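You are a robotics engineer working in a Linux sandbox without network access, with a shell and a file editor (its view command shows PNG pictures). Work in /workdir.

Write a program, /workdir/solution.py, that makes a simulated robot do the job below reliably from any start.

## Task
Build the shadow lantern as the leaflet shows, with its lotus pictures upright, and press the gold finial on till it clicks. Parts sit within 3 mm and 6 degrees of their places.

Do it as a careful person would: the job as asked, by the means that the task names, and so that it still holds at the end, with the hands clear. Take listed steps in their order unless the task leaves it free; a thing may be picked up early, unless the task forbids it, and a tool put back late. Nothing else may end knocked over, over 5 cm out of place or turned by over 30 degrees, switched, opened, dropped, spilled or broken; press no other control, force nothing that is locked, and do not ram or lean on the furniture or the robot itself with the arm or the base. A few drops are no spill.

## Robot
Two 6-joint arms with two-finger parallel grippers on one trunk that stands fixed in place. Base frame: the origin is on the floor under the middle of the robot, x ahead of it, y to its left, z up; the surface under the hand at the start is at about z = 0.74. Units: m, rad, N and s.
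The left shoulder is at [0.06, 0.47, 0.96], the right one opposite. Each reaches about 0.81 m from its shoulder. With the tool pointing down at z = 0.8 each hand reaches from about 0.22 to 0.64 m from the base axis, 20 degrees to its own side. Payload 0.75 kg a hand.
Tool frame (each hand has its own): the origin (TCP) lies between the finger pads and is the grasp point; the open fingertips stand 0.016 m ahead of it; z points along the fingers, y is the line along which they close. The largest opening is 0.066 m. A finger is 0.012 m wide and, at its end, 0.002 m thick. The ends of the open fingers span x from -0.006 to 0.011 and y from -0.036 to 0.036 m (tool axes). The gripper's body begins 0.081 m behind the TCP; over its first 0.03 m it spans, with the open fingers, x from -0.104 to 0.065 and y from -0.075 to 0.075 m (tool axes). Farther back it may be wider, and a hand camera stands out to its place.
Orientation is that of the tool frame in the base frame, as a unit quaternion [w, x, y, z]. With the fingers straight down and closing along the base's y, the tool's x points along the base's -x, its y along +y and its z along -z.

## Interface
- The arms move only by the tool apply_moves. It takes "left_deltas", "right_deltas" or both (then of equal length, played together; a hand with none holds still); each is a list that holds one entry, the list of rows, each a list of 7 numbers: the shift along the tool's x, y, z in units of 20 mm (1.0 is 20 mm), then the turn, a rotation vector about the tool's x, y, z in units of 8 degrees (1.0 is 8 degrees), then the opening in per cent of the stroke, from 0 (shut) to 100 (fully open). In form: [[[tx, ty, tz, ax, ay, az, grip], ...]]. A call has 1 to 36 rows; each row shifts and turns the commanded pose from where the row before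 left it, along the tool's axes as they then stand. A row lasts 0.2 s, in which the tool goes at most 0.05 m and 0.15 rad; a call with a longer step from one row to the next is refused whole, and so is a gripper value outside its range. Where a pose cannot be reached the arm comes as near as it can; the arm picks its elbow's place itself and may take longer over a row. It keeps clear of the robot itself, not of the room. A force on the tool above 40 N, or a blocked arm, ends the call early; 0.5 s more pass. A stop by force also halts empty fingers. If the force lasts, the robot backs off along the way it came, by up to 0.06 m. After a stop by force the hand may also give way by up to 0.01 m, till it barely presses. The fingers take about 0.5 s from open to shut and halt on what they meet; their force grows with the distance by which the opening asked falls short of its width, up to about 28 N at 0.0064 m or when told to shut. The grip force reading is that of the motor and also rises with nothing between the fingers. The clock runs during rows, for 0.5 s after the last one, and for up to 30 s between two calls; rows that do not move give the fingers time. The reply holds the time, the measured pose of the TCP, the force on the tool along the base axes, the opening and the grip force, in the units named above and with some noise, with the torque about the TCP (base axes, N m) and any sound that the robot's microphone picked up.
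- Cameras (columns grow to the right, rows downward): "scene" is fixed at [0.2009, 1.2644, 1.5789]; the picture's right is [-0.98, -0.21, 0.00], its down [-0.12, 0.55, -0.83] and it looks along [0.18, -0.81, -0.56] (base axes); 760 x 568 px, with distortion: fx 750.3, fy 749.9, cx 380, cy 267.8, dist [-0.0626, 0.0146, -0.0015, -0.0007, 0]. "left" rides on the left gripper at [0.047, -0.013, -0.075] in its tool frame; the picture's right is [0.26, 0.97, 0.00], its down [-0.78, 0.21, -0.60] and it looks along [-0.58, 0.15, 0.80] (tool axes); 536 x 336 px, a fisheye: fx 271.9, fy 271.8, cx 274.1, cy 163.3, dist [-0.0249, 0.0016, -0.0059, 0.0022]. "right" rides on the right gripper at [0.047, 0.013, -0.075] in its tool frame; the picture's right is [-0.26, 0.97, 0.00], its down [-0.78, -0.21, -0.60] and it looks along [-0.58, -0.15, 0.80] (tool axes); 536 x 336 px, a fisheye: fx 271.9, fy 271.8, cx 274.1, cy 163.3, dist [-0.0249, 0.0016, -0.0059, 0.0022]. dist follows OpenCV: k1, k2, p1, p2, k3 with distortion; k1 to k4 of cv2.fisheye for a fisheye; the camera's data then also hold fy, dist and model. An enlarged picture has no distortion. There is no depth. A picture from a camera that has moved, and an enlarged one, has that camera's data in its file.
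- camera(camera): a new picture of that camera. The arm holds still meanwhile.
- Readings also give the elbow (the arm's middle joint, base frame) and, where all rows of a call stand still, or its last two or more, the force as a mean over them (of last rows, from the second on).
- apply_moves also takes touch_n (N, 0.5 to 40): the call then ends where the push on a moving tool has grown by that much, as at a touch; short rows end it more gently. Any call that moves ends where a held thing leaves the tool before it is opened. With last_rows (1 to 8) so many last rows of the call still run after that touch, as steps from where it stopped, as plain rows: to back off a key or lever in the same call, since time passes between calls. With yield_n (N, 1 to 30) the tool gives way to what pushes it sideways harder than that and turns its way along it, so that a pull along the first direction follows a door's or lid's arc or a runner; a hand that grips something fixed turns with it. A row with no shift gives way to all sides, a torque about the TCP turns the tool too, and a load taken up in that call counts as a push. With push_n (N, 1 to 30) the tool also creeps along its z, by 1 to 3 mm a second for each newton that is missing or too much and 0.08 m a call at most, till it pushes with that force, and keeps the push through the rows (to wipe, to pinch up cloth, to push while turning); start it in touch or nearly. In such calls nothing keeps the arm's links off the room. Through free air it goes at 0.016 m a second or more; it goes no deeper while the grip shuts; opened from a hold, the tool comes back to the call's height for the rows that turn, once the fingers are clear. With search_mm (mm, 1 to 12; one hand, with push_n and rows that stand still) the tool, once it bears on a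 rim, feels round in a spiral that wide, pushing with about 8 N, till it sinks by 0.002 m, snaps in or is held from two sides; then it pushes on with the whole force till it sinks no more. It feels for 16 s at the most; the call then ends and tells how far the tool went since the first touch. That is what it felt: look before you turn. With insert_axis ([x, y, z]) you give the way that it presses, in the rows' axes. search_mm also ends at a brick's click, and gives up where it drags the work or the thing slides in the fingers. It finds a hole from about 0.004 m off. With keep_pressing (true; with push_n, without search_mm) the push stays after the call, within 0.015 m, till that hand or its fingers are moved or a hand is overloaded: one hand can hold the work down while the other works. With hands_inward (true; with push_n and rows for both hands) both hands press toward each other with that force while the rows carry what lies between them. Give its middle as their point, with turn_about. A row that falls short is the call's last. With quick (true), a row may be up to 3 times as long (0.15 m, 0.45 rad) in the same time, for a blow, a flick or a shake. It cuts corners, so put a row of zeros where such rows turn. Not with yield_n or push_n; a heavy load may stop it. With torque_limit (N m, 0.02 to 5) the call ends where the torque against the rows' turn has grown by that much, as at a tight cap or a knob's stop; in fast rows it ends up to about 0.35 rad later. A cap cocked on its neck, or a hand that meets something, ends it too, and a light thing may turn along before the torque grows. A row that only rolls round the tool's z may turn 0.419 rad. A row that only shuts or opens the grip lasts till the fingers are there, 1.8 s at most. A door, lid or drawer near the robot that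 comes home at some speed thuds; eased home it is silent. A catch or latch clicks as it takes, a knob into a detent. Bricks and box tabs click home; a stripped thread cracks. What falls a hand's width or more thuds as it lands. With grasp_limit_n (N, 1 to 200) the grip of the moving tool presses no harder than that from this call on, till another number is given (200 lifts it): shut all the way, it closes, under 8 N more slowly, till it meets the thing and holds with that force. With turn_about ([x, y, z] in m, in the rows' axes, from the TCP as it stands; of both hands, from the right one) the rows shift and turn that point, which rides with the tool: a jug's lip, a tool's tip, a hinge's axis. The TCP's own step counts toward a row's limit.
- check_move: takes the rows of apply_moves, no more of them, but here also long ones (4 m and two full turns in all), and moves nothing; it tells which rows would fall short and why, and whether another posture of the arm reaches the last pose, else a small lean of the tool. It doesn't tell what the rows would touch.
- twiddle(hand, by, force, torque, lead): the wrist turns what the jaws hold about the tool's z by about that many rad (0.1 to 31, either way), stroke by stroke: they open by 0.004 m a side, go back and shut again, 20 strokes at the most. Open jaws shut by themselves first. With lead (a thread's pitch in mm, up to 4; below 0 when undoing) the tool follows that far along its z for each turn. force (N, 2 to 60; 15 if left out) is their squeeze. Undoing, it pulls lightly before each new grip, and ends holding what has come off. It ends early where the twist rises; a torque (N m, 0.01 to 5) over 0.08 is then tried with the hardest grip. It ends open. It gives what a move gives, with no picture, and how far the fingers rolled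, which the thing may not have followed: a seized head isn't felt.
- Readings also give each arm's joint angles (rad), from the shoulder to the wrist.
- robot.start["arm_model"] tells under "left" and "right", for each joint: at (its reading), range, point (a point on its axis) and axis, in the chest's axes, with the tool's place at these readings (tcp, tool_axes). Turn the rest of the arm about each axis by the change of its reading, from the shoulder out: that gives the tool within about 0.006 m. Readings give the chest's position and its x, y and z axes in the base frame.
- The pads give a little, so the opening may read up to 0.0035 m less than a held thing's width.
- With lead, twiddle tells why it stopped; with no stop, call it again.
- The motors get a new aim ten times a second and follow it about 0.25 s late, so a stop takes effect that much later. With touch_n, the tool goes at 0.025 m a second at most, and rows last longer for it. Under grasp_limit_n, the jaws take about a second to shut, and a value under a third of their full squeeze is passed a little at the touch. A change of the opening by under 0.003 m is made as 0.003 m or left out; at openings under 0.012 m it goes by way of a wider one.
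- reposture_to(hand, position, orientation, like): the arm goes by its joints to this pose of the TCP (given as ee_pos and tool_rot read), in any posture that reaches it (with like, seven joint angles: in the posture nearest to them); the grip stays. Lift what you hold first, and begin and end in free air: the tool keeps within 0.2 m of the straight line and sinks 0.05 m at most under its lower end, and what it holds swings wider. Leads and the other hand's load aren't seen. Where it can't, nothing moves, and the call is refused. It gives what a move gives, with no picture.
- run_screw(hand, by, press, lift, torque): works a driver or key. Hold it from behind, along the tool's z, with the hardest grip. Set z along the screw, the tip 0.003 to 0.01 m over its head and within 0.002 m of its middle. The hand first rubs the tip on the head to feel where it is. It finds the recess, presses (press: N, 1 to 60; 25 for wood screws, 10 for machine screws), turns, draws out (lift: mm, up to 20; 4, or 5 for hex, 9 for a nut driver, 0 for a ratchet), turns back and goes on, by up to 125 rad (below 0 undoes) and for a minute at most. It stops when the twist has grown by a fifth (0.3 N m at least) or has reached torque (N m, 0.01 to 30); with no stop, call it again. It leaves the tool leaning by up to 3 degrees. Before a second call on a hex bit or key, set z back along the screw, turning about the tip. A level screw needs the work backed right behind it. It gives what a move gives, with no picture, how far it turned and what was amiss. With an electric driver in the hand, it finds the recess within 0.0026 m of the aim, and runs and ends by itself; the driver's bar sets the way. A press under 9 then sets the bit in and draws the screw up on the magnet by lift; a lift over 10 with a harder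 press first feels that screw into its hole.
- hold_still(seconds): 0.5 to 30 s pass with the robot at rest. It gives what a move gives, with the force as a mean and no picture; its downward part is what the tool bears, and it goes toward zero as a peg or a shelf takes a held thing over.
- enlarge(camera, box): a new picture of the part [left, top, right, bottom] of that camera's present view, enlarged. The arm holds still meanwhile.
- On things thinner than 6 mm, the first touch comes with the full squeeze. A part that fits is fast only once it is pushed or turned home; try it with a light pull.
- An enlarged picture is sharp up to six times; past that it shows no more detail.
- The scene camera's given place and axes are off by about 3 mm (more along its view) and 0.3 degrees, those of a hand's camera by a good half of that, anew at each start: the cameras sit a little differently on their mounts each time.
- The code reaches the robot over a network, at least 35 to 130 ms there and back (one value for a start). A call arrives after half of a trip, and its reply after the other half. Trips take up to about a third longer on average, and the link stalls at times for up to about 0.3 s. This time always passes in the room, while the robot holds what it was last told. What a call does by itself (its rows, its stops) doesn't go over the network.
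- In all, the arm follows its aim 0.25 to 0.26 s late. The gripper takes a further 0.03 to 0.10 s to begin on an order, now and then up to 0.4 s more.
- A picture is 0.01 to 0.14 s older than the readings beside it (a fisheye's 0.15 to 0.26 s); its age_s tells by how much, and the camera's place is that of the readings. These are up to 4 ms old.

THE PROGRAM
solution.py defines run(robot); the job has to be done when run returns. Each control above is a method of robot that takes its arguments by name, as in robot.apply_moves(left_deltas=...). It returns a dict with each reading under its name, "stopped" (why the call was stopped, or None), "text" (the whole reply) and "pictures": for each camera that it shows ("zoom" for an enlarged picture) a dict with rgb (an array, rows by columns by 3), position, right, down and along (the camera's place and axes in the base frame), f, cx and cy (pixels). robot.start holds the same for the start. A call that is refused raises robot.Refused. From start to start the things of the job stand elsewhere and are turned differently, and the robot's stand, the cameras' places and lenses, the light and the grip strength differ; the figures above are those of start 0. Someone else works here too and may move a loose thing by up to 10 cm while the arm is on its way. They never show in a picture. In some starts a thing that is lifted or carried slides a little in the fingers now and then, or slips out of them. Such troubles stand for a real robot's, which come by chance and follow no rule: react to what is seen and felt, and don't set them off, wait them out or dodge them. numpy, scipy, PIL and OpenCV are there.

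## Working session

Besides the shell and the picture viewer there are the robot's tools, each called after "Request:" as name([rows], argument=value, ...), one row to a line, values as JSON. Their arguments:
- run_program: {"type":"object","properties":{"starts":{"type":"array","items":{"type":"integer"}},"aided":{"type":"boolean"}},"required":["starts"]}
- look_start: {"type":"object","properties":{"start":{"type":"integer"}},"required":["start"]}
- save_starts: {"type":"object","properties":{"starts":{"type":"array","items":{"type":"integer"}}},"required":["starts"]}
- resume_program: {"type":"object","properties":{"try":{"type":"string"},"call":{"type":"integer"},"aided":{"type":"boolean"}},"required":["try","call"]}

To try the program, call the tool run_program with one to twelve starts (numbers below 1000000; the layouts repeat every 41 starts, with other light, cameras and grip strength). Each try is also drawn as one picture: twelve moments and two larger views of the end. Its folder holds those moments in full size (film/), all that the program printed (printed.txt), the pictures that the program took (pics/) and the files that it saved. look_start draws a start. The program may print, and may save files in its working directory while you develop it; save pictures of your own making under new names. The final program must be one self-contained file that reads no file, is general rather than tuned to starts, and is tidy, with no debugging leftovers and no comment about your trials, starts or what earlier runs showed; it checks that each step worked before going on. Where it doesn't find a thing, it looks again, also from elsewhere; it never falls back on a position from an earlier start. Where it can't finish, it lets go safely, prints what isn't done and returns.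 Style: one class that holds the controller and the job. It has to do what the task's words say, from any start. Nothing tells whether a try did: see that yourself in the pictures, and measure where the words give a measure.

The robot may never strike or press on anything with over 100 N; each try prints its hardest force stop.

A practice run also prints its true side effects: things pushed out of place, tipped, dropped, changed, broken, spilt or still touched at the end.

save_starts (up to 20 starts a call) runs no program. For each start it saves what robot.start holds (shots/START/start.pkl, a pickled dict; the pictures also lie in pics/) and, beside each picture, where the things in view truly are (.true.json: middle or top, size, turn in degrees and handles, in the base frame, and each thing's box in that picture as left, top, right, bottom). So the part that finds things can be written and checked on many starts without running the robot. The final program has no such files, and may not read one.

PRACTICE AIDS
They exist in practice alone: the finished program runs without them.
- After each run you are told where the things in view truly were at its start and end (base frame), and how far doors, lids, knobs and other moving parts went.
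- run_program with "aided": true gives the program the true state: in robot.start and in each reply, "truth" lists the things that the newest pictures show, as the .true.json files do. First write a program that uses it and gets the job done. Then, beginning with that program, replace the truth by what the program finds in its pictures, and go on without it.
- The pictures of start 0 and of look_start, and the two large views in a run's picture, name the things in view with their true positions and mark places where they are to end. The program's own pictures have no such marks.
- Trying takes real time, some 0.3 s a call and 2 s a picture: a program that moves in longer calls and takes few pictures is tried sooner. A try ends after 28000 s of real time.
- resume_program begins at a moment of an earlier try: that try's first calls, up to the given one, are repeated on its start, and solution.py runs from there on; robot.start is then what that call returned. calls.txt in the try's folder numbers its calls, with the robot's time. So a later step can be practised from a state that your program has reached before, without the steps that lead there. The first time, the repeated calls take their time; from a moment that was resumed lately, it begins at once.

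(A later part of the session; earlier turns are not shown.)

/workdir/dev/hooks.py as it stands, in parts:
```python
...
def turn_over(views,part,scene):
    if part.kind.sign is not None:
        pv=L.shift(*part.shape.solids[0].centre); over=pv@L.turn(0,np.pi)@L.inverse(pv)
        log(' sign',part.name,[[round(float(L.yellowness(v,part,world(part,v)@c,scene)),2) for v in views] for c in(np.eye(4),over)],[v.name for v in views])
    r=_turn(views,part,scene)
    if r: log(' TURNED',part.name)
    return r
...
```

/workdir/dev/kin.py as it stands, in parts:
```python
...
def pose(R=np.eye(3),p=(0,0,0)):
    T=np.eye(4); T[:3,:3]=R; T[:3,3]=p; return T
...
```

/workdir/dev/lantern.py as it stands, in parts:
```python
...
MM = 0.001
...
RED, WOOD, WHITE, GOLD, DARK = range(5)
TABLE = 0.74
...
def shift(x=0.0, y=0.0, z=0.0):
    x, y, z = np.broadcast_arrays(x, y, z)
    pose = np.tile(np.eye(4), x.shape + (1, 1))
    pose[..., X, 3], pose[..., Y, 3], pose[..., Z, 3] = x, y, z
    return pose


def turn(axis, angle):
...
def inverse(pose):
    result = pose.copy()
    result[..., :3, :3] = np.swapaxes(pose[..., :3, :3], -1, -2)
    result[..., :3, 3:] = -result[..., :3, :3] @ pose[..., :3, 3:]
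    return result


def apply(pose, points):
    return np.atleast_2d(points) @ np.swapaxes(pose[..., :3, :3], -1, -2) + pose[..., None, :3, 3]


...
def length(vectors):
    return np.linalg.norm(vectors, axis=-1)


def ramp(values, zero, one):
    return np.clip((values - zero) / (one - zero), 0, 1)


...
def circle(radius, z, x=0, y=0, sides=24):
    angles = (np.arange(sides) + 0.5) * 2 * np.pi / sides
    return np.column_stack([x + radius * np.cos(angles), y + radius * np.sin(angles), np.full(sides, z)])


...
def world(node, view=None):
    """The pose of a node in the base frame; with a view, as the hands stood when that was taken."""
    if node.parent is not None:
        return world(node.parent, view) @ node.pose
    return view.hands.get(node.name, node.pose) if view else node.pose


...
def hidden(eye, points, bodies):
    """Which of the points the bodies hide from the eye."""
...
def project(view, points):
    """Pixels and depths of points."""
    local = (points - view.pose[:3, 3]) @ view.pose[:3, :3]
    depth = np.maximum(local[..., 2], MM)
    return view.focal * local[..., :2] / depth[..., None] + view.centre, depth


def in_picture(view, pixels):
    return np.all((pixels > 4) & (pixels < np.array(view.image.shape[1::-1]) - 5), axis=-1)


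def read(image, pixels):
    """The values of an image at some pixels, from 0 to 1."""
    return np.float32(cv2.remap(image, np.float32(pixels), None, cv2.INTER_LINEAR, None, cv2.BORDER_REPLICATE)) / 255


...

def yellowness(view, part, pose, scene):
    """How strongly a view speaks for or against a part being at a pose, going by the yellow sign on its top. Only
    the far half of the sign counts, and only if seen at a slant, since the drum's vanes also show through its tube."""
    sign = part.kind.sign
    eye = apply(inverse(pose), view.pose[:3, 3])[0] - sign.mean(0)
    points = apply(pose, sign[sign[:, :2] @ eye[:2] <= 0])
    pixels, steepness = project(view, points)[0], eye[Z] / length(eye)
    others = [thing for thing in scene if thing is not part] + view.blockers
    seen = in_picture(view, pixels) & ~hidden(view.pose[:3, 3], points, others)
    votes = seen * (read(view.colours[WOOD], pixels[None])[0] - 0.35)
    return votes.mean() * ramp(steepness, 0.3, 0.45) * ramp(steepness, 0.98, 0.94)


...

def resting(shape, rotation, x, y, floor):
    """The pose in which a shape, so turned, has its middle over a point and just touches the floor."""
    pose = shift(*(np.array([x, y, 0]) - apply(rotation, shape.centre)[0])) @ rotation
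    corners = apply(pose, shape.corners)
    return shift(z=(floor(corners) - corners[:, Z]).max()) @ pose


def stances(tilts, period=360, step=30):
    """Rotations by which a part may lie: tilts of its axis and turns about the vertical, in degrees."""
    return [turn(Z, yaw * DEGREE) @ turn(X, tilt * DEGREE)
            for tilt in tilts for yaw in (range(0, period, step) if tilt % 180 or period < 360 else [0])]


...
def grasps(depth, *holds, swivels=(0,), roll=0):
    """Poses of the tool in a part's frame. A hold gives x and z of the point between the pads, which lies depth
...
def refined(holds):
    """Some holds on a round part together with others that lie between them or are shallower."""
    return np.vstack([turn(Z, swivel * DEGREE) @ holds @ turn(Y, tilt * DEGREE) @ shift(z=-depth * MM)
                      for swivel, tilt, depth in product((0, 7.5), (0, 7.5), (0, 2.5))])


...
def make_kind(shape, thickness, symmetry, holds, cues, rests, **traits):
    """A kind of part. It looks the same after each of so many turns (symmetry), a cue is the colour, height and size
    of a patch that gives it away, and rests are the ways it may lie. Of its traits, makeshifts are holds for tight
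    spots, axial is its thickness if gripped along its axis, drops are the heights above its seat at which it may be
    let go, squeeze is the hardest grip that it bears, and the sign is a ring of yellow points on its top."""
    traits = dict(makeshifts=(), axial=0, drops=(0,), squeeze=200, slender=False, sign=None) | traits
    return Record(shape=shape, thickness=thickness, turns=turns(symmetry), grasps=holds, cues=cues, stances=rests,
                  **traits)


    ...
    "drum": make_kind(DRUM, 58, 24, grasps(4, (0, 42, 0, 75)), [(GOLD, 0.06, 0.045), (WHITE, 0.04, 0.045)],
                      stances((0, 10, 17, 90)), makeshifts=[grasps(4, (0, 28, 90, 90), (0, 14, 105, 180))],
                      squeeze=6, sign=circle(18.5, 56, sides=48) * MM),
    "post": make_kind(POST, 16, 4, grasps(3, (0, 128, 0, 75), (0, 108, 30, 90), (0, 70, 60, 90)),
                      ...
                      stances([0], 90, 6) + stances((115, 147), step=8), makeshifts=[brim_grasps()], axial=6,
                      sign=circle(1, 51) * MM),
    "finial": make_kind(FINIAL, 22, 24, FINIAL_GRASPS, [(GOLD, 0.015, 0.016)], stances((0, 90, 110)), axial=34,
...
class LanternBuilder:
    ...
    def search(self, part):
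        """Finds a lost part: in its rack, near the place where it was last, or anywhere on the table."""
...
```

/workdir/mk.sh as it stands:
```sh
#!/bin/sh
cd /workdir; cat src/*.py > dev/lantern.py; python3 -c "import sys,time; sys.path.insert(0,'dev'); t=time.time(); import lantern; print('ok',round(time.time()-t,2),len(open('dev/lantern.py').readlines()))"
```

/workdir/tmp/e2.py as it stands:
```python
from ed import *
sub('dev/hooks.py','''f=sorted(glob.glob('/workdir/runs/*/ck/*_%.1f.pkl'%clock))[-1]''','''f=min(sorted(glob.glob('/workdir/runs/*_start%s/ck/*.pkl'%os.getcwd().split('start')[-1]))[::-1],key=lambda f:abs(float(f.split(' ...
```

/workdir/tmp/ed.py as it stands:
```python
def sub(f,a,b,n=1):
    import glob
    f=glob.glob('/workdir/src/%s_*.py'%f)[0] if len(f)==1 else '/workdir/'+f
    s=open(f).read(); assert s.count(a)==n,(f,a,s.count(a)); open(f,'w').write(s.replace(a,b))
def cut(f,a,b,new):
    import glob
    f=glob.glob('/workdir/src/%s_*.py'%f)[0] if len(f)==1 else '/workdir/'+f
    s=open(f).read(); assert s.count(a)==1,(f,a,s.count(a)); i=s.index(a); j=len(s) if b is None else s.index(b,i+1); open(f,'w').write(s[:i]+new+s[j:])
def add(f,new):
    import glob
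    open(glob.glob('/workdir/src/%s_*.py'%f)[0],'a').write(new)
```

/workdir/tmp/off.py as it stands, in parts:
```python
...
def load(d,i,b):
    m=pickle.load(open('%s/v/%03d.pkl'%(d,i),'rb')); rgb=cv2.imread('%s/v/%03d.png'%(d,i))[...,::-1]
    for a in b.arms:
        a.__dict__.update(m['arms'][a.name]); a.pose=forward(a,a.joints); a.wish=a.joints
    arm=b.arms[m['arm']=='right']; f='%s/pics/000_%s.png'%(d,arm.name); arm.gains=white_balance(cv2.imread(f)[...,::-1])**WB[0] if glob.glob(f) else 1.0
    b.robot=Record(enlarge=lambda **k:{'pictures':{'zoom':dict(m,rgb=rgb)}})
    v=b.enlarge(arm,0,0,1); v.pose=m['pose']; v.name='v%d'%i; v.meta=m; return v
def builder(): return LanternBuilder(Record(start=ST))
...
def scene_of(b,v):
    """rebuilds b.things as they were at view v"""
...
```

```bash
cd /workdir/tmp && cat > e29.py <<'EOF'
from ed import *
cut('c','def yellowness(','def resting(','''def evidence(view, part, pose, scene):
    """How strongly a view speaks for or against a part being at a pose, going by the weakest of the signs on its top.
    Only their far halves count, and only if seen at a slant, since the drum's vanes also show through its tube."""
    others, votes = [thing for thing in scene if thing is not part] + view.blockers, []
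    for colour, ring in part.kind.signs:
        eye = apply(inverse(pose), view.pose[:3, 3])[0] - ring.mean(0)
        points = apply(pose, ring[ring[:, :2] @ eye[:2] <= 0])
        pixels, steepness = project(view, points)[0], eye[Z] / length(eye)
        seen = in_picture(view, pixels) & ~hidden(view.pose[:3, 3], points, others)
        vote = (seen * (read(view.colours[colour], pixels[None])[0] - 0.35)).mean()
        votes.append(vote * ramp(steepness, 0.3, 0.45) * ramp(steepness, 0.98, 0.94))
    return min(votes, default=0)


def turn_over_if_wrong(views, part, scene):
    """Turns the model of a part over if the views show its signs on the other side; tells whether it did."""
    pivot = shift(*part.shape.solids[0].centre)
    over = pivot @ turn(X, np.pi) @ inverse(pivot)
    now, turned = (sum(evidence(view, part, world(part, view) @ change, scene) for view in views)
                   for change in (np.eye(4), over))
    wrong = turned > now + 0.1 and apply(world(part) @ over, part.shape.corners)[:, Z].min() > TABLE - 0.01
    if wrong:
        part.pose = part.pose @ over
    return wrong


''')
sub('c','and the sign is a ring of yellow points on its top."""','and signs are coloured rings that mark its top."""')
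sub('c','slender=False, sign=None)','slender=False, signs=())')
sub('c','''                      stances((0, 10, 17, 90)), makeshifts=[grasps(4, (0, 28, 90, 90), (0, 14, 105, 180))],
                      squeeze=6, sign=circle(18.5, 56, sides=48) * MM),''','''                      stances((0, 10, 17, 90)), squeeze=6, signs=[(WOOD, circle(18.5, 56, sides=48) * MM)],
                      makeshifts=[grasps(4, (0, 28, 90, 90), (0, 14, 105, 180)),
                                  refined(grasps(4, (0, 42, 0, 90), (0, 28, 45, 135), (0, 14, 90, 180)))]),''')
sub('c','sign=circle(1, 51) * MM),','signs=[(WOOD, circle(1, 51) * MM), (RED, circle(9, 44) * MM)]),')
sub('dev/hooks.py','part.kind.sign is not None','part.kind.signs')
sub('dev/hooks.py','L.yellowness(','L.evidence(')
EOF
python3 e29.py && cd .. && ./mk.sh && awk 'length>120' dev/lantern.py; sed -n 150,260p dev/hooks.py; grep -n "TURNED\| sign " runs/053_*/log.txt | cut -c1-200 | grep roof | head -80
```

```text
ok 0.4 1857
def shared():
    m={}
    for k,v in vars(L).items():
        if isinstance(v,L.Record): m[k]=v
        elif isinstance(v,list) and v and isinstance(v[0],L.Record): m.update({'%s/%d'%(k,i):x for i,x in enumerate(v)})
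        elif k=='KINDS': m.update({'K/'+n:x for n,x in v.items()})
    return m
def save(b,label=''):
    ids={id(v):k for k,v in shared().items()}
    class P(pickle.Pickler):
        def persistent_id(s,o): return ids.get(id(o))
    os.makedirs('ck',exist_ok=True)
    d={k:v for k,v in vars(b).items() if k not in('robot','reply')}; d['reply']={k:v for k,v in b.reply.items() if k!='pictures'}
    P(open('ck/%d_%.1f.pkl'%(STATE['calls'],b.robot.clock),'wb')).dump((d,dict(STATE),b.robot.truth)); log('CHECKPOINT',label)
def restore(f,robot):
    m=shared()
    class U(pickle.Unpickler):
        def persistent_load(s,k): return m[k]
    d,st,tr=U(open(f,'rb')).load(); b=L.LanternBuilder.__new__(L.LanternBuilder); b.__dict__.update(d); b.robot=robot
    b.attempts=[]; b.reply=robot.start; b.note(robot.start)
    for a in b.arms: b.synchronise(a)
    STATE.update(st); robot.truth=tr
    return b

# forced tumbles (starts with start//41 in 7,8): the part is let go tilted, then has to be recovered
class Enough(Exception): pass
TUMBLES={'drum 1':3,'roof 1':3} if _start//41==7 else {'roof 1':4} if _start//41==8 else {}
HOMES={}
_place=L.LanternBuilder.place
def place(self,arm,way):
    part=arm.load
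    if way.seat.parent is None or part.name not in TUMBLES: return _place(self,arm,way)
    log('READY',part.name,TUMBLES[part.name])
    if not TUMBLES[part.name]:
        if part.name=='roof 1': raise Enough()
        return _place(self,arm,way)
    TUMBLES[part.name]-=1; rng=np.random.default_rng([_start,TUMBLES[part.name]]); c=HOMES[part.name]; e=self.base.pose[:2,3]; roof=part.name=='roof 1'
    self.park(self.other(arm)); keep,self.keep_out=self.keep_out,[]
    for _ in range(3000):
        x,y=c+rng.uniform(0,1)*(e-c)+rng.normal(0,.04,2); tilt=rng.uniform(88,115) if roof else rng.uniform(100,150)
        P=L.shift(x,y,rng.uniform(.85,.9))@L.turn(2,rng.uniform(0,7))@L.turn(0,np.radians(tilt))@L.turn(2,rng.integers(4)*np.pi/2 if roof else rng.uniform(0,7))
        q=L.solve(arm,P@L.inverse(part.pose))
        if not np.isfinite(L.strain(q)) or x<.27: continue
        low=L.shift(z=.79-P[2,3])@P
        if L.clearance(part.shape,low[None],[t for t in self.things if t is not part and t.shape is not L.BOARD],.05)[0]<.03: continue
        if self.room(arm,q[None])[0]>.02 and self.travel(arm,q,2): break
    self.keep_out=keep; log('DROP',part.name,L.middle(part)*1e3,'tilt %.0f'%tilt)
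    self.robot.apply_moves(**{arm.name+'_deltas':[[[0]*6+[100]]*5+[[0]*6+[0]]*12]})
    self.follow(arm,[],pause=2)
    raise RuntimeError('it was not dropped')
L.LanternBuilder.place=place
wrap('recover',lambda s,r:save(s,'recovered') or None)
_turn=L.turn_over_if_wrong
def turn_over(views,part,scene):
    if part.kind.signs:
        pv=L.shift(*part.shape.solids[0].centre); over=pv@L.turn(0,np.pi)@L.inverse(pv)
        log(' sign',part.name,[[round(float(L.evidence(v,part,world(part,v)@c,scene)),2) for v in views] for c in(np.eye(4),over)],[v.name for v in views])
    r=_turn(views,part,scene)
    if r: log(' TURNED',part.name)
    return r
L.turn_over_if_wrong=turn_over
def tumble_job(b):
    try:
        if not b.things:
            for a in b.arms: b.synchronise(a)
            b.calibrate(); b.take_stock()
        for seat in b.seats[2],b.seats[-2]:
            part=[p for p in b.parts if p.kind is seat.kind][0]; HOMES[part.name]=L.middle(part)[:2]
            if part.name not in TUMBLES or seat.part: continue
            for k in range(2):
                before=TUMBLES[part.name]
                try: b.install(seat); break
                except LookupError as e:
                    L.print('GAVE UP',e)
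                    if TUMBLES[part.name]==before or before-TUMBLES[part.name]==1: break
            if any(a.load for a in b.arms): b.withdraw()
    except Enough: L.print('ENOUGH')
    b.withdraw()
runs/053_start287/log.txt:171:  248 #78     sign roof 1 [[0.04, 0.65], [0.0, 0.0]] ['v38', 'v39']
runs/053_start287/log.txt:505:  668 #255    sign roof 1 [[0.38, 0.65], [0.0, -0.0]] ['v84', 'v85']
runs/053_start287/log.txt:570:  753 #291     sign roof 1 [[0.65, 0.65], [0.0, 0.0]] ['v92', 'v93']
runs/053_start287/log.txt:633:  841 #327     sign roof 1 [[0.02, 0.5], [-0.0, 0.0]] ['v100', 'v101']
runs/053_start287/log.txt:698:  935 #366     sign roof 1 [[0.65, 0.65], [0.0, 0.0]] ['v108', 'v109']
runs/053_start288/log.txt:170:  220 #78     sign roof 1 [[0.35, 0.65], [0.0, 0.0]] ['v38', 'v39']
runs/053_start288/log.txt:497:  623 #247    sign roof 1 [[0.65, 0.65], [0.0, -0.0]] ['v84', 'v85']
runs/053_start288/log.txt:562:  718 #285     sign roof 1 [[-0.0, 0.0], [-0.35, -0.0]] ['v92', 'v93']
runs/053_start288/log.txt:598:  785 #303     sign roof 1 [[0.59, 0.65, 0.0], [0.0, -0.0, -0.0]] ['v95', 'v96', 'v97']
runs/053_start288/log.txt:658:  885 #339     sign roof 1 [[0.65, 0.65], [0.0, 0.0]] ['v103', 'v104']
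runs/053_start288/log.txt:723:  981 #378     sign roof 1 [[0.65, 0.65], [0.0, 0.0]] ['v111', 'v112']
runs/053_start290/log.txt:175:  252 #79     sign roof 1 [[0.0, 0.65], [0.0, -0.0]] ['v38', 'v39']
runs/053_start290/log.txt:667:  928 #337    sign roof 1 [[0.65, 0.65], [0.0, -0.0]] ['v118', 'v119']
runs/053_start290/log.txt:733: 1010 #375     sign roof 1 [[0.65, 0.65], [0.0, -0.0]] ['v126', 'v127']
runs/053_start290/log.txt:796: 1091 #410     sign roof 1 [[-0.0, 0.0], [-0.05, -0.0]] ['v134', 'v135']
runs/053_start290/log.txt:831: 1151 #427     sign roof 1 [[0.65, 0.65, 0.0], [-0.0, -0.0, 0.0]] ['v137', 'v138', 'v139']
runs/053_start290/log.txt:889: 1239 #462     sign roof 1 [[0.65, 0.65], [-0.0, -0.0]] ['v145', 'v146']
runs/053_start292/log.txt:173:  241 #77     sign roof 1 [[0.06, 0.65], [0.0, 0.0]] ['v38', 'v39']
runs/053_start292/log.txt:984: 1242 #463    sign roof 1 [[0.16, 0.65], [0.0, 0.0]] ['v203', 'v204']
runs/053_start292/log.txt:1050: 1329 #500     sign roof 1 [[-0.0, -0.0], [-0.35, -0.3]] ['v211', 'v212']
runs/053_start292/log.txt:1081: 1357 #512    sign roof 1 [[-0.0, -0.0], [0.0, -0.35]] ['v215', 'v216']
runs/053_start292/log.txt:1112: 1383 #524    sign roof 1 [[-0.0, -0.0], [0.0, -0.1]] ['v219', 'v220']
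runs/053_start292/log.txt:1142: 1408 #536    sign roof 1 [[-0.0, 0.0], [-0.35, 0.0]] ['v223', 'v224']
runs/053_start292/log.txt:1172: 1434 #549    sign roof 1 [[-0.0, -0.0], [-0.29, -0.35]] ['v227', 'v228']
runs/053_start292/log.txt:1203: 1460 #561    sign roof 1 [[-0.0, -0.0], [0.0, -0.35]] ['v231', 'v232']
runs/053_start292/log.txt:1233: 1484 #573    sign roof 1 [[-0.0, -0.0], [0.0, -0.35]] ['v235', 'v236']
runs/053_start292/log.txt:1263: 1507 #585    sign roof 1 [[-0.0, -0.0], [0.0, -0.35]] ['v239', 'v240']
runs/053_start292/log.txt:1293: 1533 #597    sign roof 1 [[-0.0, -0.0], [0.56, -0.31]] ['v243', 'v244']
runs/053_start292/log.txt:1294: 1533 #597    TURNED roof 1
runs/053_start292/log.txt:1342: 1574 #621    sign roof 1 [[-0.35, -0.35], [-0.0, -0.0]] ['v248', 'v249']
runs/053_start292/log.txt:1343: 1574 #621    TURNED roof 1
runs/053_start292/log.txt:1375: 1597 #633    sign roof 1 [[0.0, -0.0], [0.0, -0.35]] ['v252', 'v253']
runs/053_start295/log.txt:171:  225 #78     sign roof 1 [[0.2, 0.65], [-0.0, -0.0]] ['v38', 'v39']
runs/053_start295/log.txt:642:  854 #320    sign roof 1 [[0.65, 0.65], [0.0, -0.0]] ['v102', 'v103']
runs/053_start295/log.txt:706:  937 #356     sign roof 1 [[0.65, 0.65], [-0.0, 0.0]] ['v110', 'v111']
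runs/053_start295/log.txt:770: 1025 #391     sign roof 1 [[-0.0, -0.0], [-0.35, -0.35]] ['v118', 'v119']
runs/053_start295/log.txt:804: 1080 #408     sign roof 1 [[0.65, 0.65, 0.0], [-0.0, -0.0, 0.0]] ['v121', 'v122', 'v123']
runs/053_start295/log.txt:922: 1259 #484      sign roof 1 [[-0.0, -0.0], [-0.35, -0.32]] ['v153', 'v154']
runs/053_start295/log.txt:954: 1283 #496    sign roof 1 [[-0.0, -0.0], [0.42, -0.35]] ['v157', 'v158']
runs/053_start295/log.txt:984: 1308 #508    sign roof 1 [[-0.0, -0.0], [0.43, -0.35]] ['v161', 'v162']
runs/053_start295/log.txt:1014: 1332 #520    sign roof 1 [[-0.0, -0.0], [0.0, -0.21]] ['v165', 'v166']
runs/053_start295/log.txt:1043: 1356 #532    sign roof 1 [[-0.0, -0.0], [-0.35, -0.25]] ['v169', 'v170']
runs/053_start295/log.txt:1073: 1381 #544    sign roof 1 [[-0.0, -0.0], [0.0, -0.13]] ['v173', 'v174']
runs/053_start295/log.txt:1102: 1407 #557    sign roof 1 [[-0.0, -0.0], [0.01, -0.18]] ['v177', 'v178']
runs/053_start295/log.txt:1131: 1431 #569    sign roof 1 [[-0.0, -0.0], [0.08, -0.26]] ['v181', 'v182']
runs/053_start295/log.txt:1149: 1440 #573    sign roof 1 [[-0.0, -0.0], [-0.35, 0.54]] ['v183', 'v184']
runs/053_start295/log.txt:1150: 1440 #573    TURNED roof 1
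runs/053_start295/log.txt:1195: 1487 #596    sign roof 1 [[-0.0, -0.0], [-0.0, -0.0]] ['v188', 'v189']
runs/053_start295/log.txt:1239: 1528 #619    sign roof 1 [[-0.34, -0.35], [-0.0, -0.0]] ['v193', 'v194']
runs/053_start295/log.txt:1240: 1528 #619    TURNED roof 1
runs/053_start295/log.txt:1271: 1554 #631    sign roof 1 [[-0.0, -0.0], [-0.35, -0.21]] ['v197', 'v198']
runs/053_start295/log.txt:1301: 1576 #643    sign roof 1 [[0.0, -0.0], [-0.0, -0.35]] ['v201', 'v202']
runs/053_start295/log.txt:1332: 1599 #655    sign roof 1 [[0.0, -0.0], [0.0, -0.35]] ['v205', 'v206']
runs/053_start295/log.txt:1362: 1622 #667    sign roof 1 [[-0.0, -0.0], [0.14, -0.35]] ['v209', 'v210']
runs/053_start295/log.txt:1392: 1646 #679    sign roof 1 [[0.0, -0.0], [0.0, -0.35]] ['v213', 'v214']
runs/053_start295/log.txt:1422: 1670 #691    sign roof 1 [[0.0, -0.0], [0.0, -0.35]] ['v217', 'v218']
runs/053_start295/log.txt:1451: 1692 #703    sign roof 1 [[0.0, -0.0], [0.0, -0.35]] ['v221', 'v222']
runs/053_start295/log.txt:1481: 1717 #715    sign roof 1 [[-0.0, -0.0], [0.65, -0.35]] ['v225', 'v226']
runs/053_start295/log.txt:1482: 1717 #715    TURNED roof 1
runs/053_start295/log.txt:1527: 1759 #738    sign roof 1 [[-0.33, -0.0], [-0.0, -0.0]] ['v230', 'v231']
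runs/053_start295/log.txt:1528: 1759 #738    TURNED roof 1
runs/053_start298/log.txt:173:  244 #78     sign roof 1 [[0.04, 0.65], [0.0, -0.0]] ['v38', 'v39']
runs/053_start298/log.txt:527:  682 #262    sign roof 1 [[0.65, 0.65], [-0.0, 0.0]] ['v88', 'v89']
runs/053_start298/log.txt:592:  769 #299     sign roof 1 [[0.65, 0.65], [0.0, -0.0]] ['v96', 'v97']
runs/053_start298/log.txt:655:  861 #334     sign roof 1 [[-0.0, -0.0], [0.39, -0.35]] ['v104', 'v105']
runs/053_start298/log.txt:711:  953 #361     sign roof 1 [[0.65, 0.62, 0.0], [-0.0, -0.0, 0.0]] ['v109', 'v110', 'v111']
runs/053_start298/log.txt:771: 1037 #395     sign roof 1 [[0.65, 0.65], [-0.0, -0.0]] ['v117', 'v118']
runs/053_start300/log.txt:171:  251 #79     sign roof 1 [[0.65, 0.65], [0.0, 0.0]] ['v38', 'v39']
runs/053_start300/log.txt:828: 1177 #444    sign roof 1 [[0.52, 0.65], [0.0, 0.0]] ['v215', 'v216']
runs/053_start300/log.txt:886: 1238 #475     sign roof 1 [[0.65, 0.65], [0.0, 0.0]] ['v223', 'v224']
runs/053_start300/log.txt:951: 1321 #511     sign roof 1 [[-0.0, 0.0], [-0.35, -0.0]] ['v231', 'v232']
runs/053_start300/log.txt:986: 1381 #528     sign roof 1 [[0.65, 0.65, 0.0], [-0.0, -0.0, 0.0]] ['v234', 'v235', 'v236']
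runs/053_start300/log.txt:1044: 1462 #562     sign roof 1 [[0.65, 0.65], [-0.0, -0.0]] ['v242', 'v243']
runs/053_start300/log.txt:1109: 1541 #598     sign roof 1 [[0.26, 0.65], [0.0, 0.0]] ['v250', 'v251']
runs/053_start302/log.txt:173:  256 #78     sign roof 1 [[0.65, 0.65], [0.0, 0.0]] ['v38', 'v39']
runs/053_start302/log.txt:799: 1206 #435    sign roof 1 [[0.65, 0.65], [0.0, 0.0]] ['v214', 'v215']
runs/053_start302/log.txt:862: 1290 #471     sign roof 1 [[0.65, 0.65], [0.0, 0.0]] ['v222', 'v223']
runs/053_start302/log.txt:924: 1369 #507     sign roof 1 [[0.65, 0.65], [0.0, 0.0]] ['v230', 'v231']
runs/053_start302/log.txt:986: 1448 #543     sign roof 1 [[0.65, 0.65], [0.0, 0.0]] ['v238', 'v239']
runs/053_start305/log.txt:171:  234 #78     sign roof 1 [[0.34, 0.65], [0.0, 0.0]] ['v38', 'v39']
```

```bash
cd /workdir/tmp && cat > d9.py <<'EOF'
from off import *
import re
for d in sorted(glob.glob('/workdir/runs/053_*')):
    t=open(d+'/log.txt').read().split('\n'); b=builder(); out=[]
    for k,l in enumerate(t):
        m=re.search(r'#(\d+)\s+sign roof 1 (\[\[.*\]\]) (\[.*\])',l)
        if not m: continue
        old=np.array(eval(m[2])).sum(1); ids=[int(x[1:]) for x in eval(m[3])]; turned='TURNED' in t[k+1]
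        try: v1=load(d,max(ids)+1,b)
        except Exception: continue
        part=scene_of(b,v1)['roof 1']
        if part.pose is None or part.parent in b.arms or len(ids)==3: continue
        pv=shift(*part.shape.solids[0].centre); over=pv@turn(X,np.pi)@inverse(pv)
        T=world(part)@(over if turned else np.eye(4)); e=np.zeros(2)
        for i in ids:
            v=load(d,i,b); scene_of(b,v); part.pose,part.parent=T,None
            e+=[evidence(v,part,T@c,b.things) for c in (np.eye(4),over)]
        out.append('%s%s z%+.1f %.2f/%.2f>%.2f/%.2f'%(m[1],'T' if turned else '',T[2,2],*old,*e)+(' NEWTURN' if e[1]>e[0]+.1 else ''))
    print(d[-3:],' | '.join(out))
EOF
OMP_NUM_THREADS=1 python3 d9.py
```

```text
287 78 z+1.0 0.69/0.00>0.41/0.00 | 255 z+1.0 1.03/0.00>0.73/0.00 | 291 z+1.0 1.30/0.00>0.91/0.00 | 327 z+1.0 0.52/0.00>0.36/0.00 | 366 z+1.0 1.30/0.00>0.99/0.00
288 78 z+1.0 1.00/0.00>0.69/0.00 | 247 z+1.0 1.30/0.00>0.75/0.00 | 285 z-0.8 0.00/-0.35>0.00/-0.35 | 339 z+1.0 1.30/0.00>1.05/0.00 | 378 z+1.0 1.30/0.00>1.06/0.00
290 79 z+1.0 0.65/0.00>0.40/0.00 | 337 z+1.0 1.30/0.00>0.82/0.00 | 375 z+1.0 1.30/0.00>1.05/0.00 | 410 z-0.8 0.00/-0.05>0.00/-0.05 | 462 z+1.0 1.30/0.00>0.82/0.00
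292 77 z+1.0 0.71/0.00>0.39/0.00 | 463 z+1.0 0.81/0.00>0.49/0.00 | 500 z-0.8 0.00/-0.65>0.00/-0.65 | 512 z-0.8 0.00/-0.35>0.00/-0.35 | 524 z-0.8 0.00/-0.10>0.00/-0.10 | 536 z-0.8 0.00/-0.35>0.00/-0.35 | 549 z-0.8 0.00/-0.64>0.00/-0.64 | 561 z-0.8 0.00/-0.35>0.00/-0.35 | 573 z-0.8 0.00/-0.35>0.00/-0.35 | 585 z-0.8 0.00/-0.35>0.00/-0.35 | 597T z-0.8 0.00/0.25>0.00/0.05 | 621T z+0.8 -0.70/0.00>-0.70/0.00 NEWTURN
295 78 z+1.0 0.85/0.00>0.56/0.00 | 320 z+1.0 1.30/0.00>0.76/0.00 | 356 z+1.0 1.30/0.00>1.03/0.00 | 391 z-0.9 0.00/-0.70>0.00/-0.70 | 484 z-0.9 0.00/-0.67>0.00/-0.67 | 496 z-0.9 0.00/0.07>0.00/-0.64 | 508 z-0.9 0.00/0.08>0.00/-0.64 | 520 z-0.9 0.00/-0.21>0.00/-0.21 | 532 z-0.9 0.00/-0.60>0.00/-0.60 | 544 z-0.9 0.00/-0.13>0.00/-0.13 | 557 z-0.9 0.00/-0.17>0.00/-0.25 | 569 z-0.9 0.00/-0.18>0.00/-0.36 | 573T z-0.9 0.00/0.19>0.00/0.04 | 596 z+0.9 0.00/0.00>0.00/0.00 | 619T z+0.9 -0.69/0.00>-0.69/0.00 NEWTURN | 631 z-0.9 0.00/-0.56>0.00/-0.56 | 643 z-0.9 0.00/-0.35>0.00/-0.35 | 655 z-0.9 0.00/-0.35>0.00/-0.35 | 667 z-0.9 0.00/-0.21>0.00/-0.21 | 679 z-0.9 0.00/-0.35>0.00/-0.35 | 691 z-0.9 0.00/-0.35>0.00/-0.35 | 703 z-0.9 0.00/-0.35>0.00/-0.35 | 715T z-0.9 0.00/0.30>0.00/0.07
298 78 z+1.0 0.69/0.00>0.39/0.00 | 262 z+1.0 1.30/0.00>0.81/0.00 | 299 z+1.0 1.30/0.00>1.03/0.00 | 334 z-0.8 0.00/0.04>0.00/-0.62 | 395 z+1.0 1.30/0.00>0.98/0.00
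300 79 z+1.0 1.30/0.00>1.05/0.00 | 444 z+1.0 1.17/0.00>0.86/0.00 | 475 z+1.0 1.30/0.00>0.83/0.00 | 511 z-0.8 0.00/-0.35>0.00/-0.35 | 562 z+1.0 1.30/0.00>1.05/0.00 | 598 z+1.0 0.91/0.00>0.66/0.00
302 78 z+1.0 1.30/0.00>1.05/0.00 | 435 z+1.0 1.30/0.00>0.97/0.00 | 471 z+1.0 1.30/0.00>1.03/0.00 | 507 z+1.0 1.30/0.00>1.02/0.00 | 543 z+1.0 1.30/0.00>1.05/0.00
305 78 z+1.0 0.99/0.00>0.69/0.00 | 582 z+1.0 1.23/0.00>0.92/0.00 | 617 z+1.0 1.30/0.00>1.05/0.00 | 655 z+1.0 1.30/0.00>1.00/0.00 | 692 z+1.0 1.30/0.00>1.07/0.00
307 77 z+1.0 0.52/0.00>0.34/0.00 | 309 z+1.0 0.56/0.00>0.35/0.00 | 345 z-0.8 0.00/-0.35>0.00/-0.35 | 357 z-0.8 0.00/-0.35>0.00/-0.35 | 369 z-0.8 0.00/-0.35>0.00/-0.35 | 381 z-0.8 0.00/-0.35>0.00/-0.35 | 393 z-0.8 0.00/0.00>0.00/0.00 | 405 z-0.8 0.00/-0.42>0.00/-0.42 | 417 z-0.8 0.00/-0.35>0.00/-0.35 | 429 z-0.8 0.00/-0.35>0.00/-0.35 | 441 z-0.8 0.00/-0.35>0.00/-0.35 | 453 z-0.8 0.00/-0.35>0.00/-0.35 | 465T z-0.8 0.00/0.44>0.00/0.05
311 78 z+1.0 0.79/0.00>0.51/0.00 | 749 z+1.0 1.30/0.00>0.76/0.00 | 786 z+1.0 1.30/0.00>1.03/0.00 | 822 z+1.0 0.98/0.00>0.70/0.00 | 858 z+1.0 1.30/0.00>1.02/0.00
315 79 z+1.0 1.30/0.00>1.04/0.00 | 324 z+1.0 1.25/0.00>0.85/0.00 | 360T z-0.8 0.00/0.36>0.00/-0.14 | 384 z+0.8 0.00/0.00>0.00/0.00 | 407 z+0.8 0.65/0.00>0.20/0.00 | 431 z+0.8 0.00/0.00>0.00/0.00 | 454T z+0.8 -0.10/0.00>-0.11/0.00 NEWTURN | 510 z+1.0 1.30/0.00>1.02/0.00 | 548 z+1.0 1.30/0.00>0.77/0.00 | 586 z+1.0 1.30/0.00>1.02/0.00
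```

```bash
cd /workdir && sed -n 1,290p src/d_motion.py
```

```text
class LanternBuilder:
    """Controls both arms and builds the lantern."""

    def __init__(self, robot):
        self.robot = robot
        self.random = np.random.default_rng(0)
        self.arms = [make_arm(name, robot.start) for name in ("left", "right")]
        self.things = []
        self.keep_out = UNSURVEYED
        self.base = body("base", BASE)
        self.parts = [Record(name=f"{name} {k + 1}", kind=kind, shape=kind.shape, pose=None, parent=None)
                      for (name, kind), count in zip(KINDS.items(), (2, 1, 4, 4, 1, 1)) for k in range(count)]
        self.seats = [*[make_seat("tea light", self.base, x, 0, 7.5, 0, 20) for x in (-27, 27)],
                      make_seat("drum", self.base, 0, 0, 66, 0, 52),
                      *[make_seat("post", self.base, x, y, 7.5, 0, 20) for x, y in CORNERS],
                      *[make_seat("panel", self.base, 0, y, 27.3, 0, 135) for y in (-55, 55)],
                      *[make_seat("panel", self.base, x, 0, 27.3, 90, 135) for x in (-55, 55)],
                      make_seat("roof", self.base, 0, 0, 147.5, 0, 15),
                      make_seat("finial", self.base, 0, 0, 191.5, 0, 9)]
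        self.seats[-1].ready = False
        self.clicked = False
        self.attempts = []
        self.note(robot.start)

    # Moving the arms.

    def note(self, reply):
        """Takes over the readings of a reply."""
        for arm in self.arms:
            arm.reading = make_pose(reply[arm.name + "_ee_pos"], reply[arm.name + "_tool_rot"])
            arm.angles = reply[arm.name + "_joint angles"]
            arm.width = reply[arm.name + "_width"]
            arm.push = reply[arm.name + "_contact_force"][Z]
            arm.joints = solve(arm.given, arm.reading) + arm.offsets
            arm.pose = forward(arm, arm.joints)
        for sound in re.findall(r"\b(snap|click|pop)\b", reply.get("text", "")):
            self.clicked = sound != "pop" and self.seats[-1].ready
        self.reply = reply

    def other(self, arm):
        return self.arms[arm is self.arms[0]]

    def nearest(self, point):
        return min(self.arms, key=lambda arm: length(arm.shoulder - point))

    def bodies(self, arm, joints=None):
        width = round(arm.width / MM)
        shapes = UPPER_ARM, FOREARM, gripper(width, width)
        poses = links(arm, arm.joints if joints is None else joints)
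        return [body(arm.name, shape, pose) for shape, pose in zip(shapes, poses)]

    def obstacles(self, *ignored):
        fixed = [*FURNITURE, body("next work place", NEXT_WORK_PLACE, shift(y=max(self.base.pose[Y, 3], 0.08)))]
        return fixed + [thing for thing in self.things if not any(rides_on(thing, x) for x in ignored)]

    def room(self, arm, postures):
        """For each posture, the distance of the arm and its load from everything else."""
        upper, fore, tool = links(arm, postures)
        other = self.other(arm)
        other_arm = [link for joints in [other.joints, *other.reserved] for link in self.bodies(other, joints)]
        obstacles = self.keep_out + self.obstacles(arm) + other_arm
        hand = self.bodies(arm)[2].shape
        gaps = [clearance(hand, tool, obstacles), clearance(FOREARM, fore, obstacles),
                clearance(UPPER_ARM, upper, other_arm), leeway(arm, hand, postures) + 0.01]
        if arm.load:
            gaps.append(clearance(arm.load.shape, tool @ arm.load.pose, obstacles))
        return np.min(gaps, axis=0)

    def synchronise(self, arm):
        """Gives the arm an absolute command near its present pose, so that relative rows start from a known one."""
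        position = np.round(arm.reading[:3, 3] + [0, 0, 0.01], 3).tolist()
        orientation = self.reply[arm.name + "_tool_rot"]
        try:
            self.note(self.robot.reposture_to(hand=arm.name, position=position, orientation=orientation,
                                              like=arm.angles))
            arm.command, arm.in_step = make_pose(position, orientation), True
        except self.robot.Refused:
            arm.command, arm.in_step = arm.reading, False
        arm.aim, arm.wish = solve(arm.given, arm.command), arm.joints

    def play(self, arm, tools, **options):
        """Commands a row for each pose of the tool, and watches that the arm follows and no load is lost."""
        rows = [row_to(arm, tool) for tool in tools]
        self.note(self.robot.apply_moves(**{arm.name + "_deltas": [rows]}, **options))
        miss, trouble = difference(arm.reading, arm.command), self.reply["stopped"]
        if length(miss[:3]) > 0.06 or length(miss[3:]) > 0.15 or "out of reach" in self.reply["text"]:
            trouble = trouble or "it has not followed its command"
        for hand in self.arms:
            if hand.load and hand.width < hand.span * MM / 2:
                trouble = f"the {hand.load.name} has slipped out"
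                self.forget(hand.load)
                hand.load = None
        if trouble:
            self.synchronise(arm)
            raise RuntimeError(f"the {arm.name} arm was halted: {trouble}")

    def follow(self, arm, path, pause=1, **options):
        """Leads the arm through postures, aiming ahead of each joint by the lag that friction and weight cause."""
        aims = [arm.aim]
        for joints in path:
            arm.rising = np.where(np.abs(joints - arm.wish) > 1e-4, joints > arm.wish, arm.rising)
            arm.wish = joints
            aim = joints - arm.offsets - sag(joints) + np.choose(arm.rising, arm.lag + [-FRICTION, FRICTION])
            count = int(rows_needed(forward(arm, np.array([aims[-1], aim])))[0]) + 1
            aims.extend(np.linspace(aims[-1], aim, count + 1)[1:])
        arm.aim = aims[-1]
        tools = forward(arm.given, np.array(aims[1:] + [arm.aim] * pause))
        for first in range(0, len(tools), 36):
            self.play(arm, tools[first:first + 36], **options)

    def route(self, arm, goal, margin):
        """The stops of a free way to a posture, or None."""
        ends = np.array([arm.wish, goal])
        tools = forward(arm, ends)
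        end_gaps = self.room(arm, ends)
        lifted = solve(arm, shift(z=np.array([[0.03], [0.07], [0.12], [0.18]])) @ tools).reshape(-1, 6)
        share = self.random.choice([0, 0.5, 1], (60, 1))
        raised = ends[0] + share * (goal - ends[0]) + self.random.normal([0, -0.35, 0.1, 0, 0, 0], 0.25, (60, 6))
        stops = np.vstack([lifted, raised, HOME])
        stops = np.vstack([ends, stops[np.isfinite(strain(stops))]])

        def free(postures):
            away = length(forward(arm, postures)[:, None, :3, 3] - tools[:, :3, 3])
            return self.room(arm, postures) >= np.minimum(margin, (0.8 * end_gaps - MM + 0.08 * away).min(1))

        if free(between(*ends)).all():
            return [goal]
        stops = stops[free(stops)]
        costs = length((stops[:, None] - stops) * [1, 1, 1, 0.4, 0.4, 0.2]) + 0.2
        costs[0, 1] = 0
        cleared = set()
        for _ in range(80):
            before = dijkstra(costs, indices=0, return_predecessors=True)[1]
            if before[1] < 0:
                break
            chain = [1]
            while chain[0]:
                chain.insert(0, before[chain[0]])
            for leg in zip(chain, chain[1:]):
                if leg not in cleared and not free(between(*stops[list(leg)])).all():
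                    costs[leg] = 0
                    break
                cleared.add(leg)
            else:
                return list(stops[chain[1:]])
        return None

    def travel(self, arm, goal, pause=0):
        """Takes the arm to a posture on a free way; tells whether there was one."""
        stops = self.route(arm, goal, 0.02) or self.route(arm, goal, 0.01)
        if stops:
            arm.lag[:] = 0
            self.follow(arm, np.vstack([paced(arm, *leg) for leg in zip([arm.wish] + stops, stops)]), pause)
        return bool(stops)

    def reach(self, arm, joints):
        if not self.travel(arm, joints):
            raise RuntimeError(f"the {arm.name} arm has no free way")

    def park(self, arm):
        if np.abs(arm.wish - HOME).max() > 0.1:
            self.reach(arm, HOME)

    def glide(self, arm, tool, step=0.005, pause=1):
        """Moves the tool in a straight line."""
        start = forward(arm, arm.wish)
        change = difference(tool, start)
        count = int(max(length(change[:3]), 0.15 * length(change[3:])) / step) + 1
        path = [nudged(start, change * (k + 1) / count) for k in range(count)]
        self.follow(arm, solve(arm, np.array(path)), pause)

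    def learn(self, arm, gain):
        """Corrects the lag of the joints, for the way each last turned, by a share of their present miss."""
        arm.lag[arm.rising, range(6)] += gain * (arm.wish - arm.joints)
        arm.lag = np.clip(arm.lag, -0.035, 0.035)

    def settle(self, arm, tool, start, points=np.zeros(3), least=1):
        """Strokes the tool from start to a pose at least so many times, till some points of it arrive on target."""
        goal = solve(arm, tool)
        back = solve(arm, start) - goal
        back = np.copysign(np.maximum(np.abs(back), 0.6 * FRICTION), back)
        for stroke in range(12):
            self.follow(arm, goal + np.outer([1, 1, 0.75, 0.5, 0.25, 0], back), pause=3)
            misses = apply(arm.pose, points) - apply(tool, points)
            if arm.pose[Z, 3] > tool[Z, 3] + 5 * MM and (arm.push > 7 or stroke > 3):
                raise RuntimeError(f"the {arm.name} hand has met something")
            self.learn(arm, max(1 / (1.3 + stroke), 0.2))
            if stroke + 1 >= least and length(misses * [1, 1, 0.4]).max() < max(1.1, 0.5 + 0.12 * stroke) * MM:
                return
        raise RuntimeError(f"the {arm.name} hand does not come to rest on its target")

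    def wiggle(self, arm):
        """Presses the foot of the load gently to all sides, so that it slides off a chamfer."""
        forces = np.vstack([0.6 * turns(8)[[*range(8), 0], :3, X], np.zeros(3)])
        self.follow(arm, arm.wish + yielding(arm, arm.wish, arm.load.pose[:3, 3], forces), pause=3)

    def lower(self, arm, tool, step):
        """Lowers the tool to a pose step by step, wiggling where the load is held up; tells whether it got there."""
        free, wiggles = arm.push, 0
        for _ in range(40):
            height, held_up = arm.pose[Z, 3] - tool[Z, 3], arm.push > free + 3
            if height < (3 if held_up else 1.5) * MM or (held_up and wiggles):
                break
            if held_up:
                self.wiggle(arm)
            else:
                self.learn(arm, 0.4 * (not wiggles))
                self.glide(arm, shift(z=max(height - step, -MM)) @ tool, 0.004, pause=3)
            wiggles = int(held_up)
        return height < 3 * MM

    def open_fingers(self, arm, width):
        """Sets the fingers to a width in millimetres."""
        arm.grip = 100 * width / OPEN
        for _ in range(4):
            if abs(arm.width / MM - width) > 2.5:
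                self.follow(arm, [], pause=2)

    def grip(self, arm, part):
        """Shuts the fingers on a part and makes it the arm's load."""
        arm.grip = 0
        for _ in range(4):
            before = arm.width
            self.follow(arm, [], pause=2, grasp_limit_n=part.kind.squeeze)
            if abs(arm.width - before) < 0.7 * MM:
                break
        thickness = span(part.kind, inverse(world(part)) @ arm.pose)
        if not thickness / 2 < arm.width / MM < thickness + 3:
            self.open_fingers(arm, opening(thickness, 8))
            raise RuntimeError(f"the {arm.name} hand missed the {part.name}")
        attach(part, arm)
        arm.load, arm.span, self.attempts = part, thickness, []

    def release(self, arm):
        part, arm.load, self.attempts = arm.load, None, []
        if part.parent is arm:
            attach(part, None)
        self.open_fingers(arm, self.widest(arm, part, arm.pose))

    # Looking.

    def enlarge(self, arm, left, top, size):
        picture = self.robot.enlarge(camera=arm.name, box=[left, top, left + size, top + size])["pictures"]["zoom"]
        width = round(arm.width / MM)
        blockers = [body("fingers", fingers(width, width), arm.pose), PLATFORM, *self.bodies(self.other(arm))]
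        hands = {hand.name: hand.pose for hand in self.arms}
        return make_view(arm.name, picture, arm.gains, arm.pose @ arm.mount, blockers, hands)

    def snap(self, arm, points):
        """An enlarged picture of the part of the hand camera's view that holds the points."""
        frame = np.array(arm.lens["rgb"].shape[1::-1])
        pixels = np.clip(lens_pixels(arm, arm.pose @ arm.mount, points), 0, frame)
        size = int(np.clip(np.ptp(pixels, axis=0).max(), frame[0] / 6, frame[1]))
        left, top = np.clip((pixels.min(0) + pixels.max(0) - size) / 2, 0, frame - size).astype(int).tolist()
        return self.enlarge(arm, left, top, size)

    def panorama(self, arm):
        """Enlarged pictures of the band of the hand camera's view that lies beyond the fingers."""
        size, middle = round(0.72 * arm.lens["f"]), round(arm.lens["cx"])
        return [self.enlarge(arm, left, 0, size) for left in (middle + size // 16 - size, middle - size // 16)]

    def vantage(self, arm, points, distance, slopes, merit=None, ignored=()):
        """Takes the hand camera where it sees the points from about a distance, at a slope from the vertical within
        a range of degrees; merit rates the candidate cameras and postures. Tells whether it got there."""
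        if not arm.load:
            self.open_fingers(arm, OPEN)
        limits = np.array([(-180, 180), slopes, (-180, 180), (-22, -6)]) * DEGREE
        bearings, tilts, rolls, dips = self.random.uniform(*limits.T, (6000, 4)).T
        ranges = self.random.uniform(1, 1.4, len(dips))
        cameras = (shift(*points.mean(0)) @ turn(Z, bearings) @ turn(Y, np.pi - tilts) @ shift(z=-distance * ranges)
                   @ turn(Z, rolls) @ turn(X, dips))
        postures = solve(arm, cameras @ inverse(arm.mount))
        costs = 0.3 * strain(postures) + 2 * ranges + 0.25 * length(postures - arm.wish)
        usable = np.isfinite(costs)
        if not usable.any():
            return False
        cameras, postures, costs = cameras[usable], postures[usable], costs[usable]
        costs += 6 * cut_off(arm, cameras, points).mean(1) - (merit(cameras, postures) if merit else 0)
        best = []
        for batch in np.array_split(np.argsort(costs), len(costs) // 150 + 1):
            if len(best) < 60:
                best.extend(batch[self.room(arm, postures[batch]) > 0.025])
        best = np.array(best[:60], int)
        blockers = [thing for thing in self.things if thing not in ignored] + self.bodies(self.other(arm))
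        costs[best] += [6 * hidden(cameras[k, :3, 3], points, blockers).mean() for k in best]
        return any(self.travel(arm, postures[k], pause=2) for k in best[np.argsort(costs[best])][:4])

    def look_round(self, arm, focus, frame, distance, slopes, count, ignored, facing=None):
```

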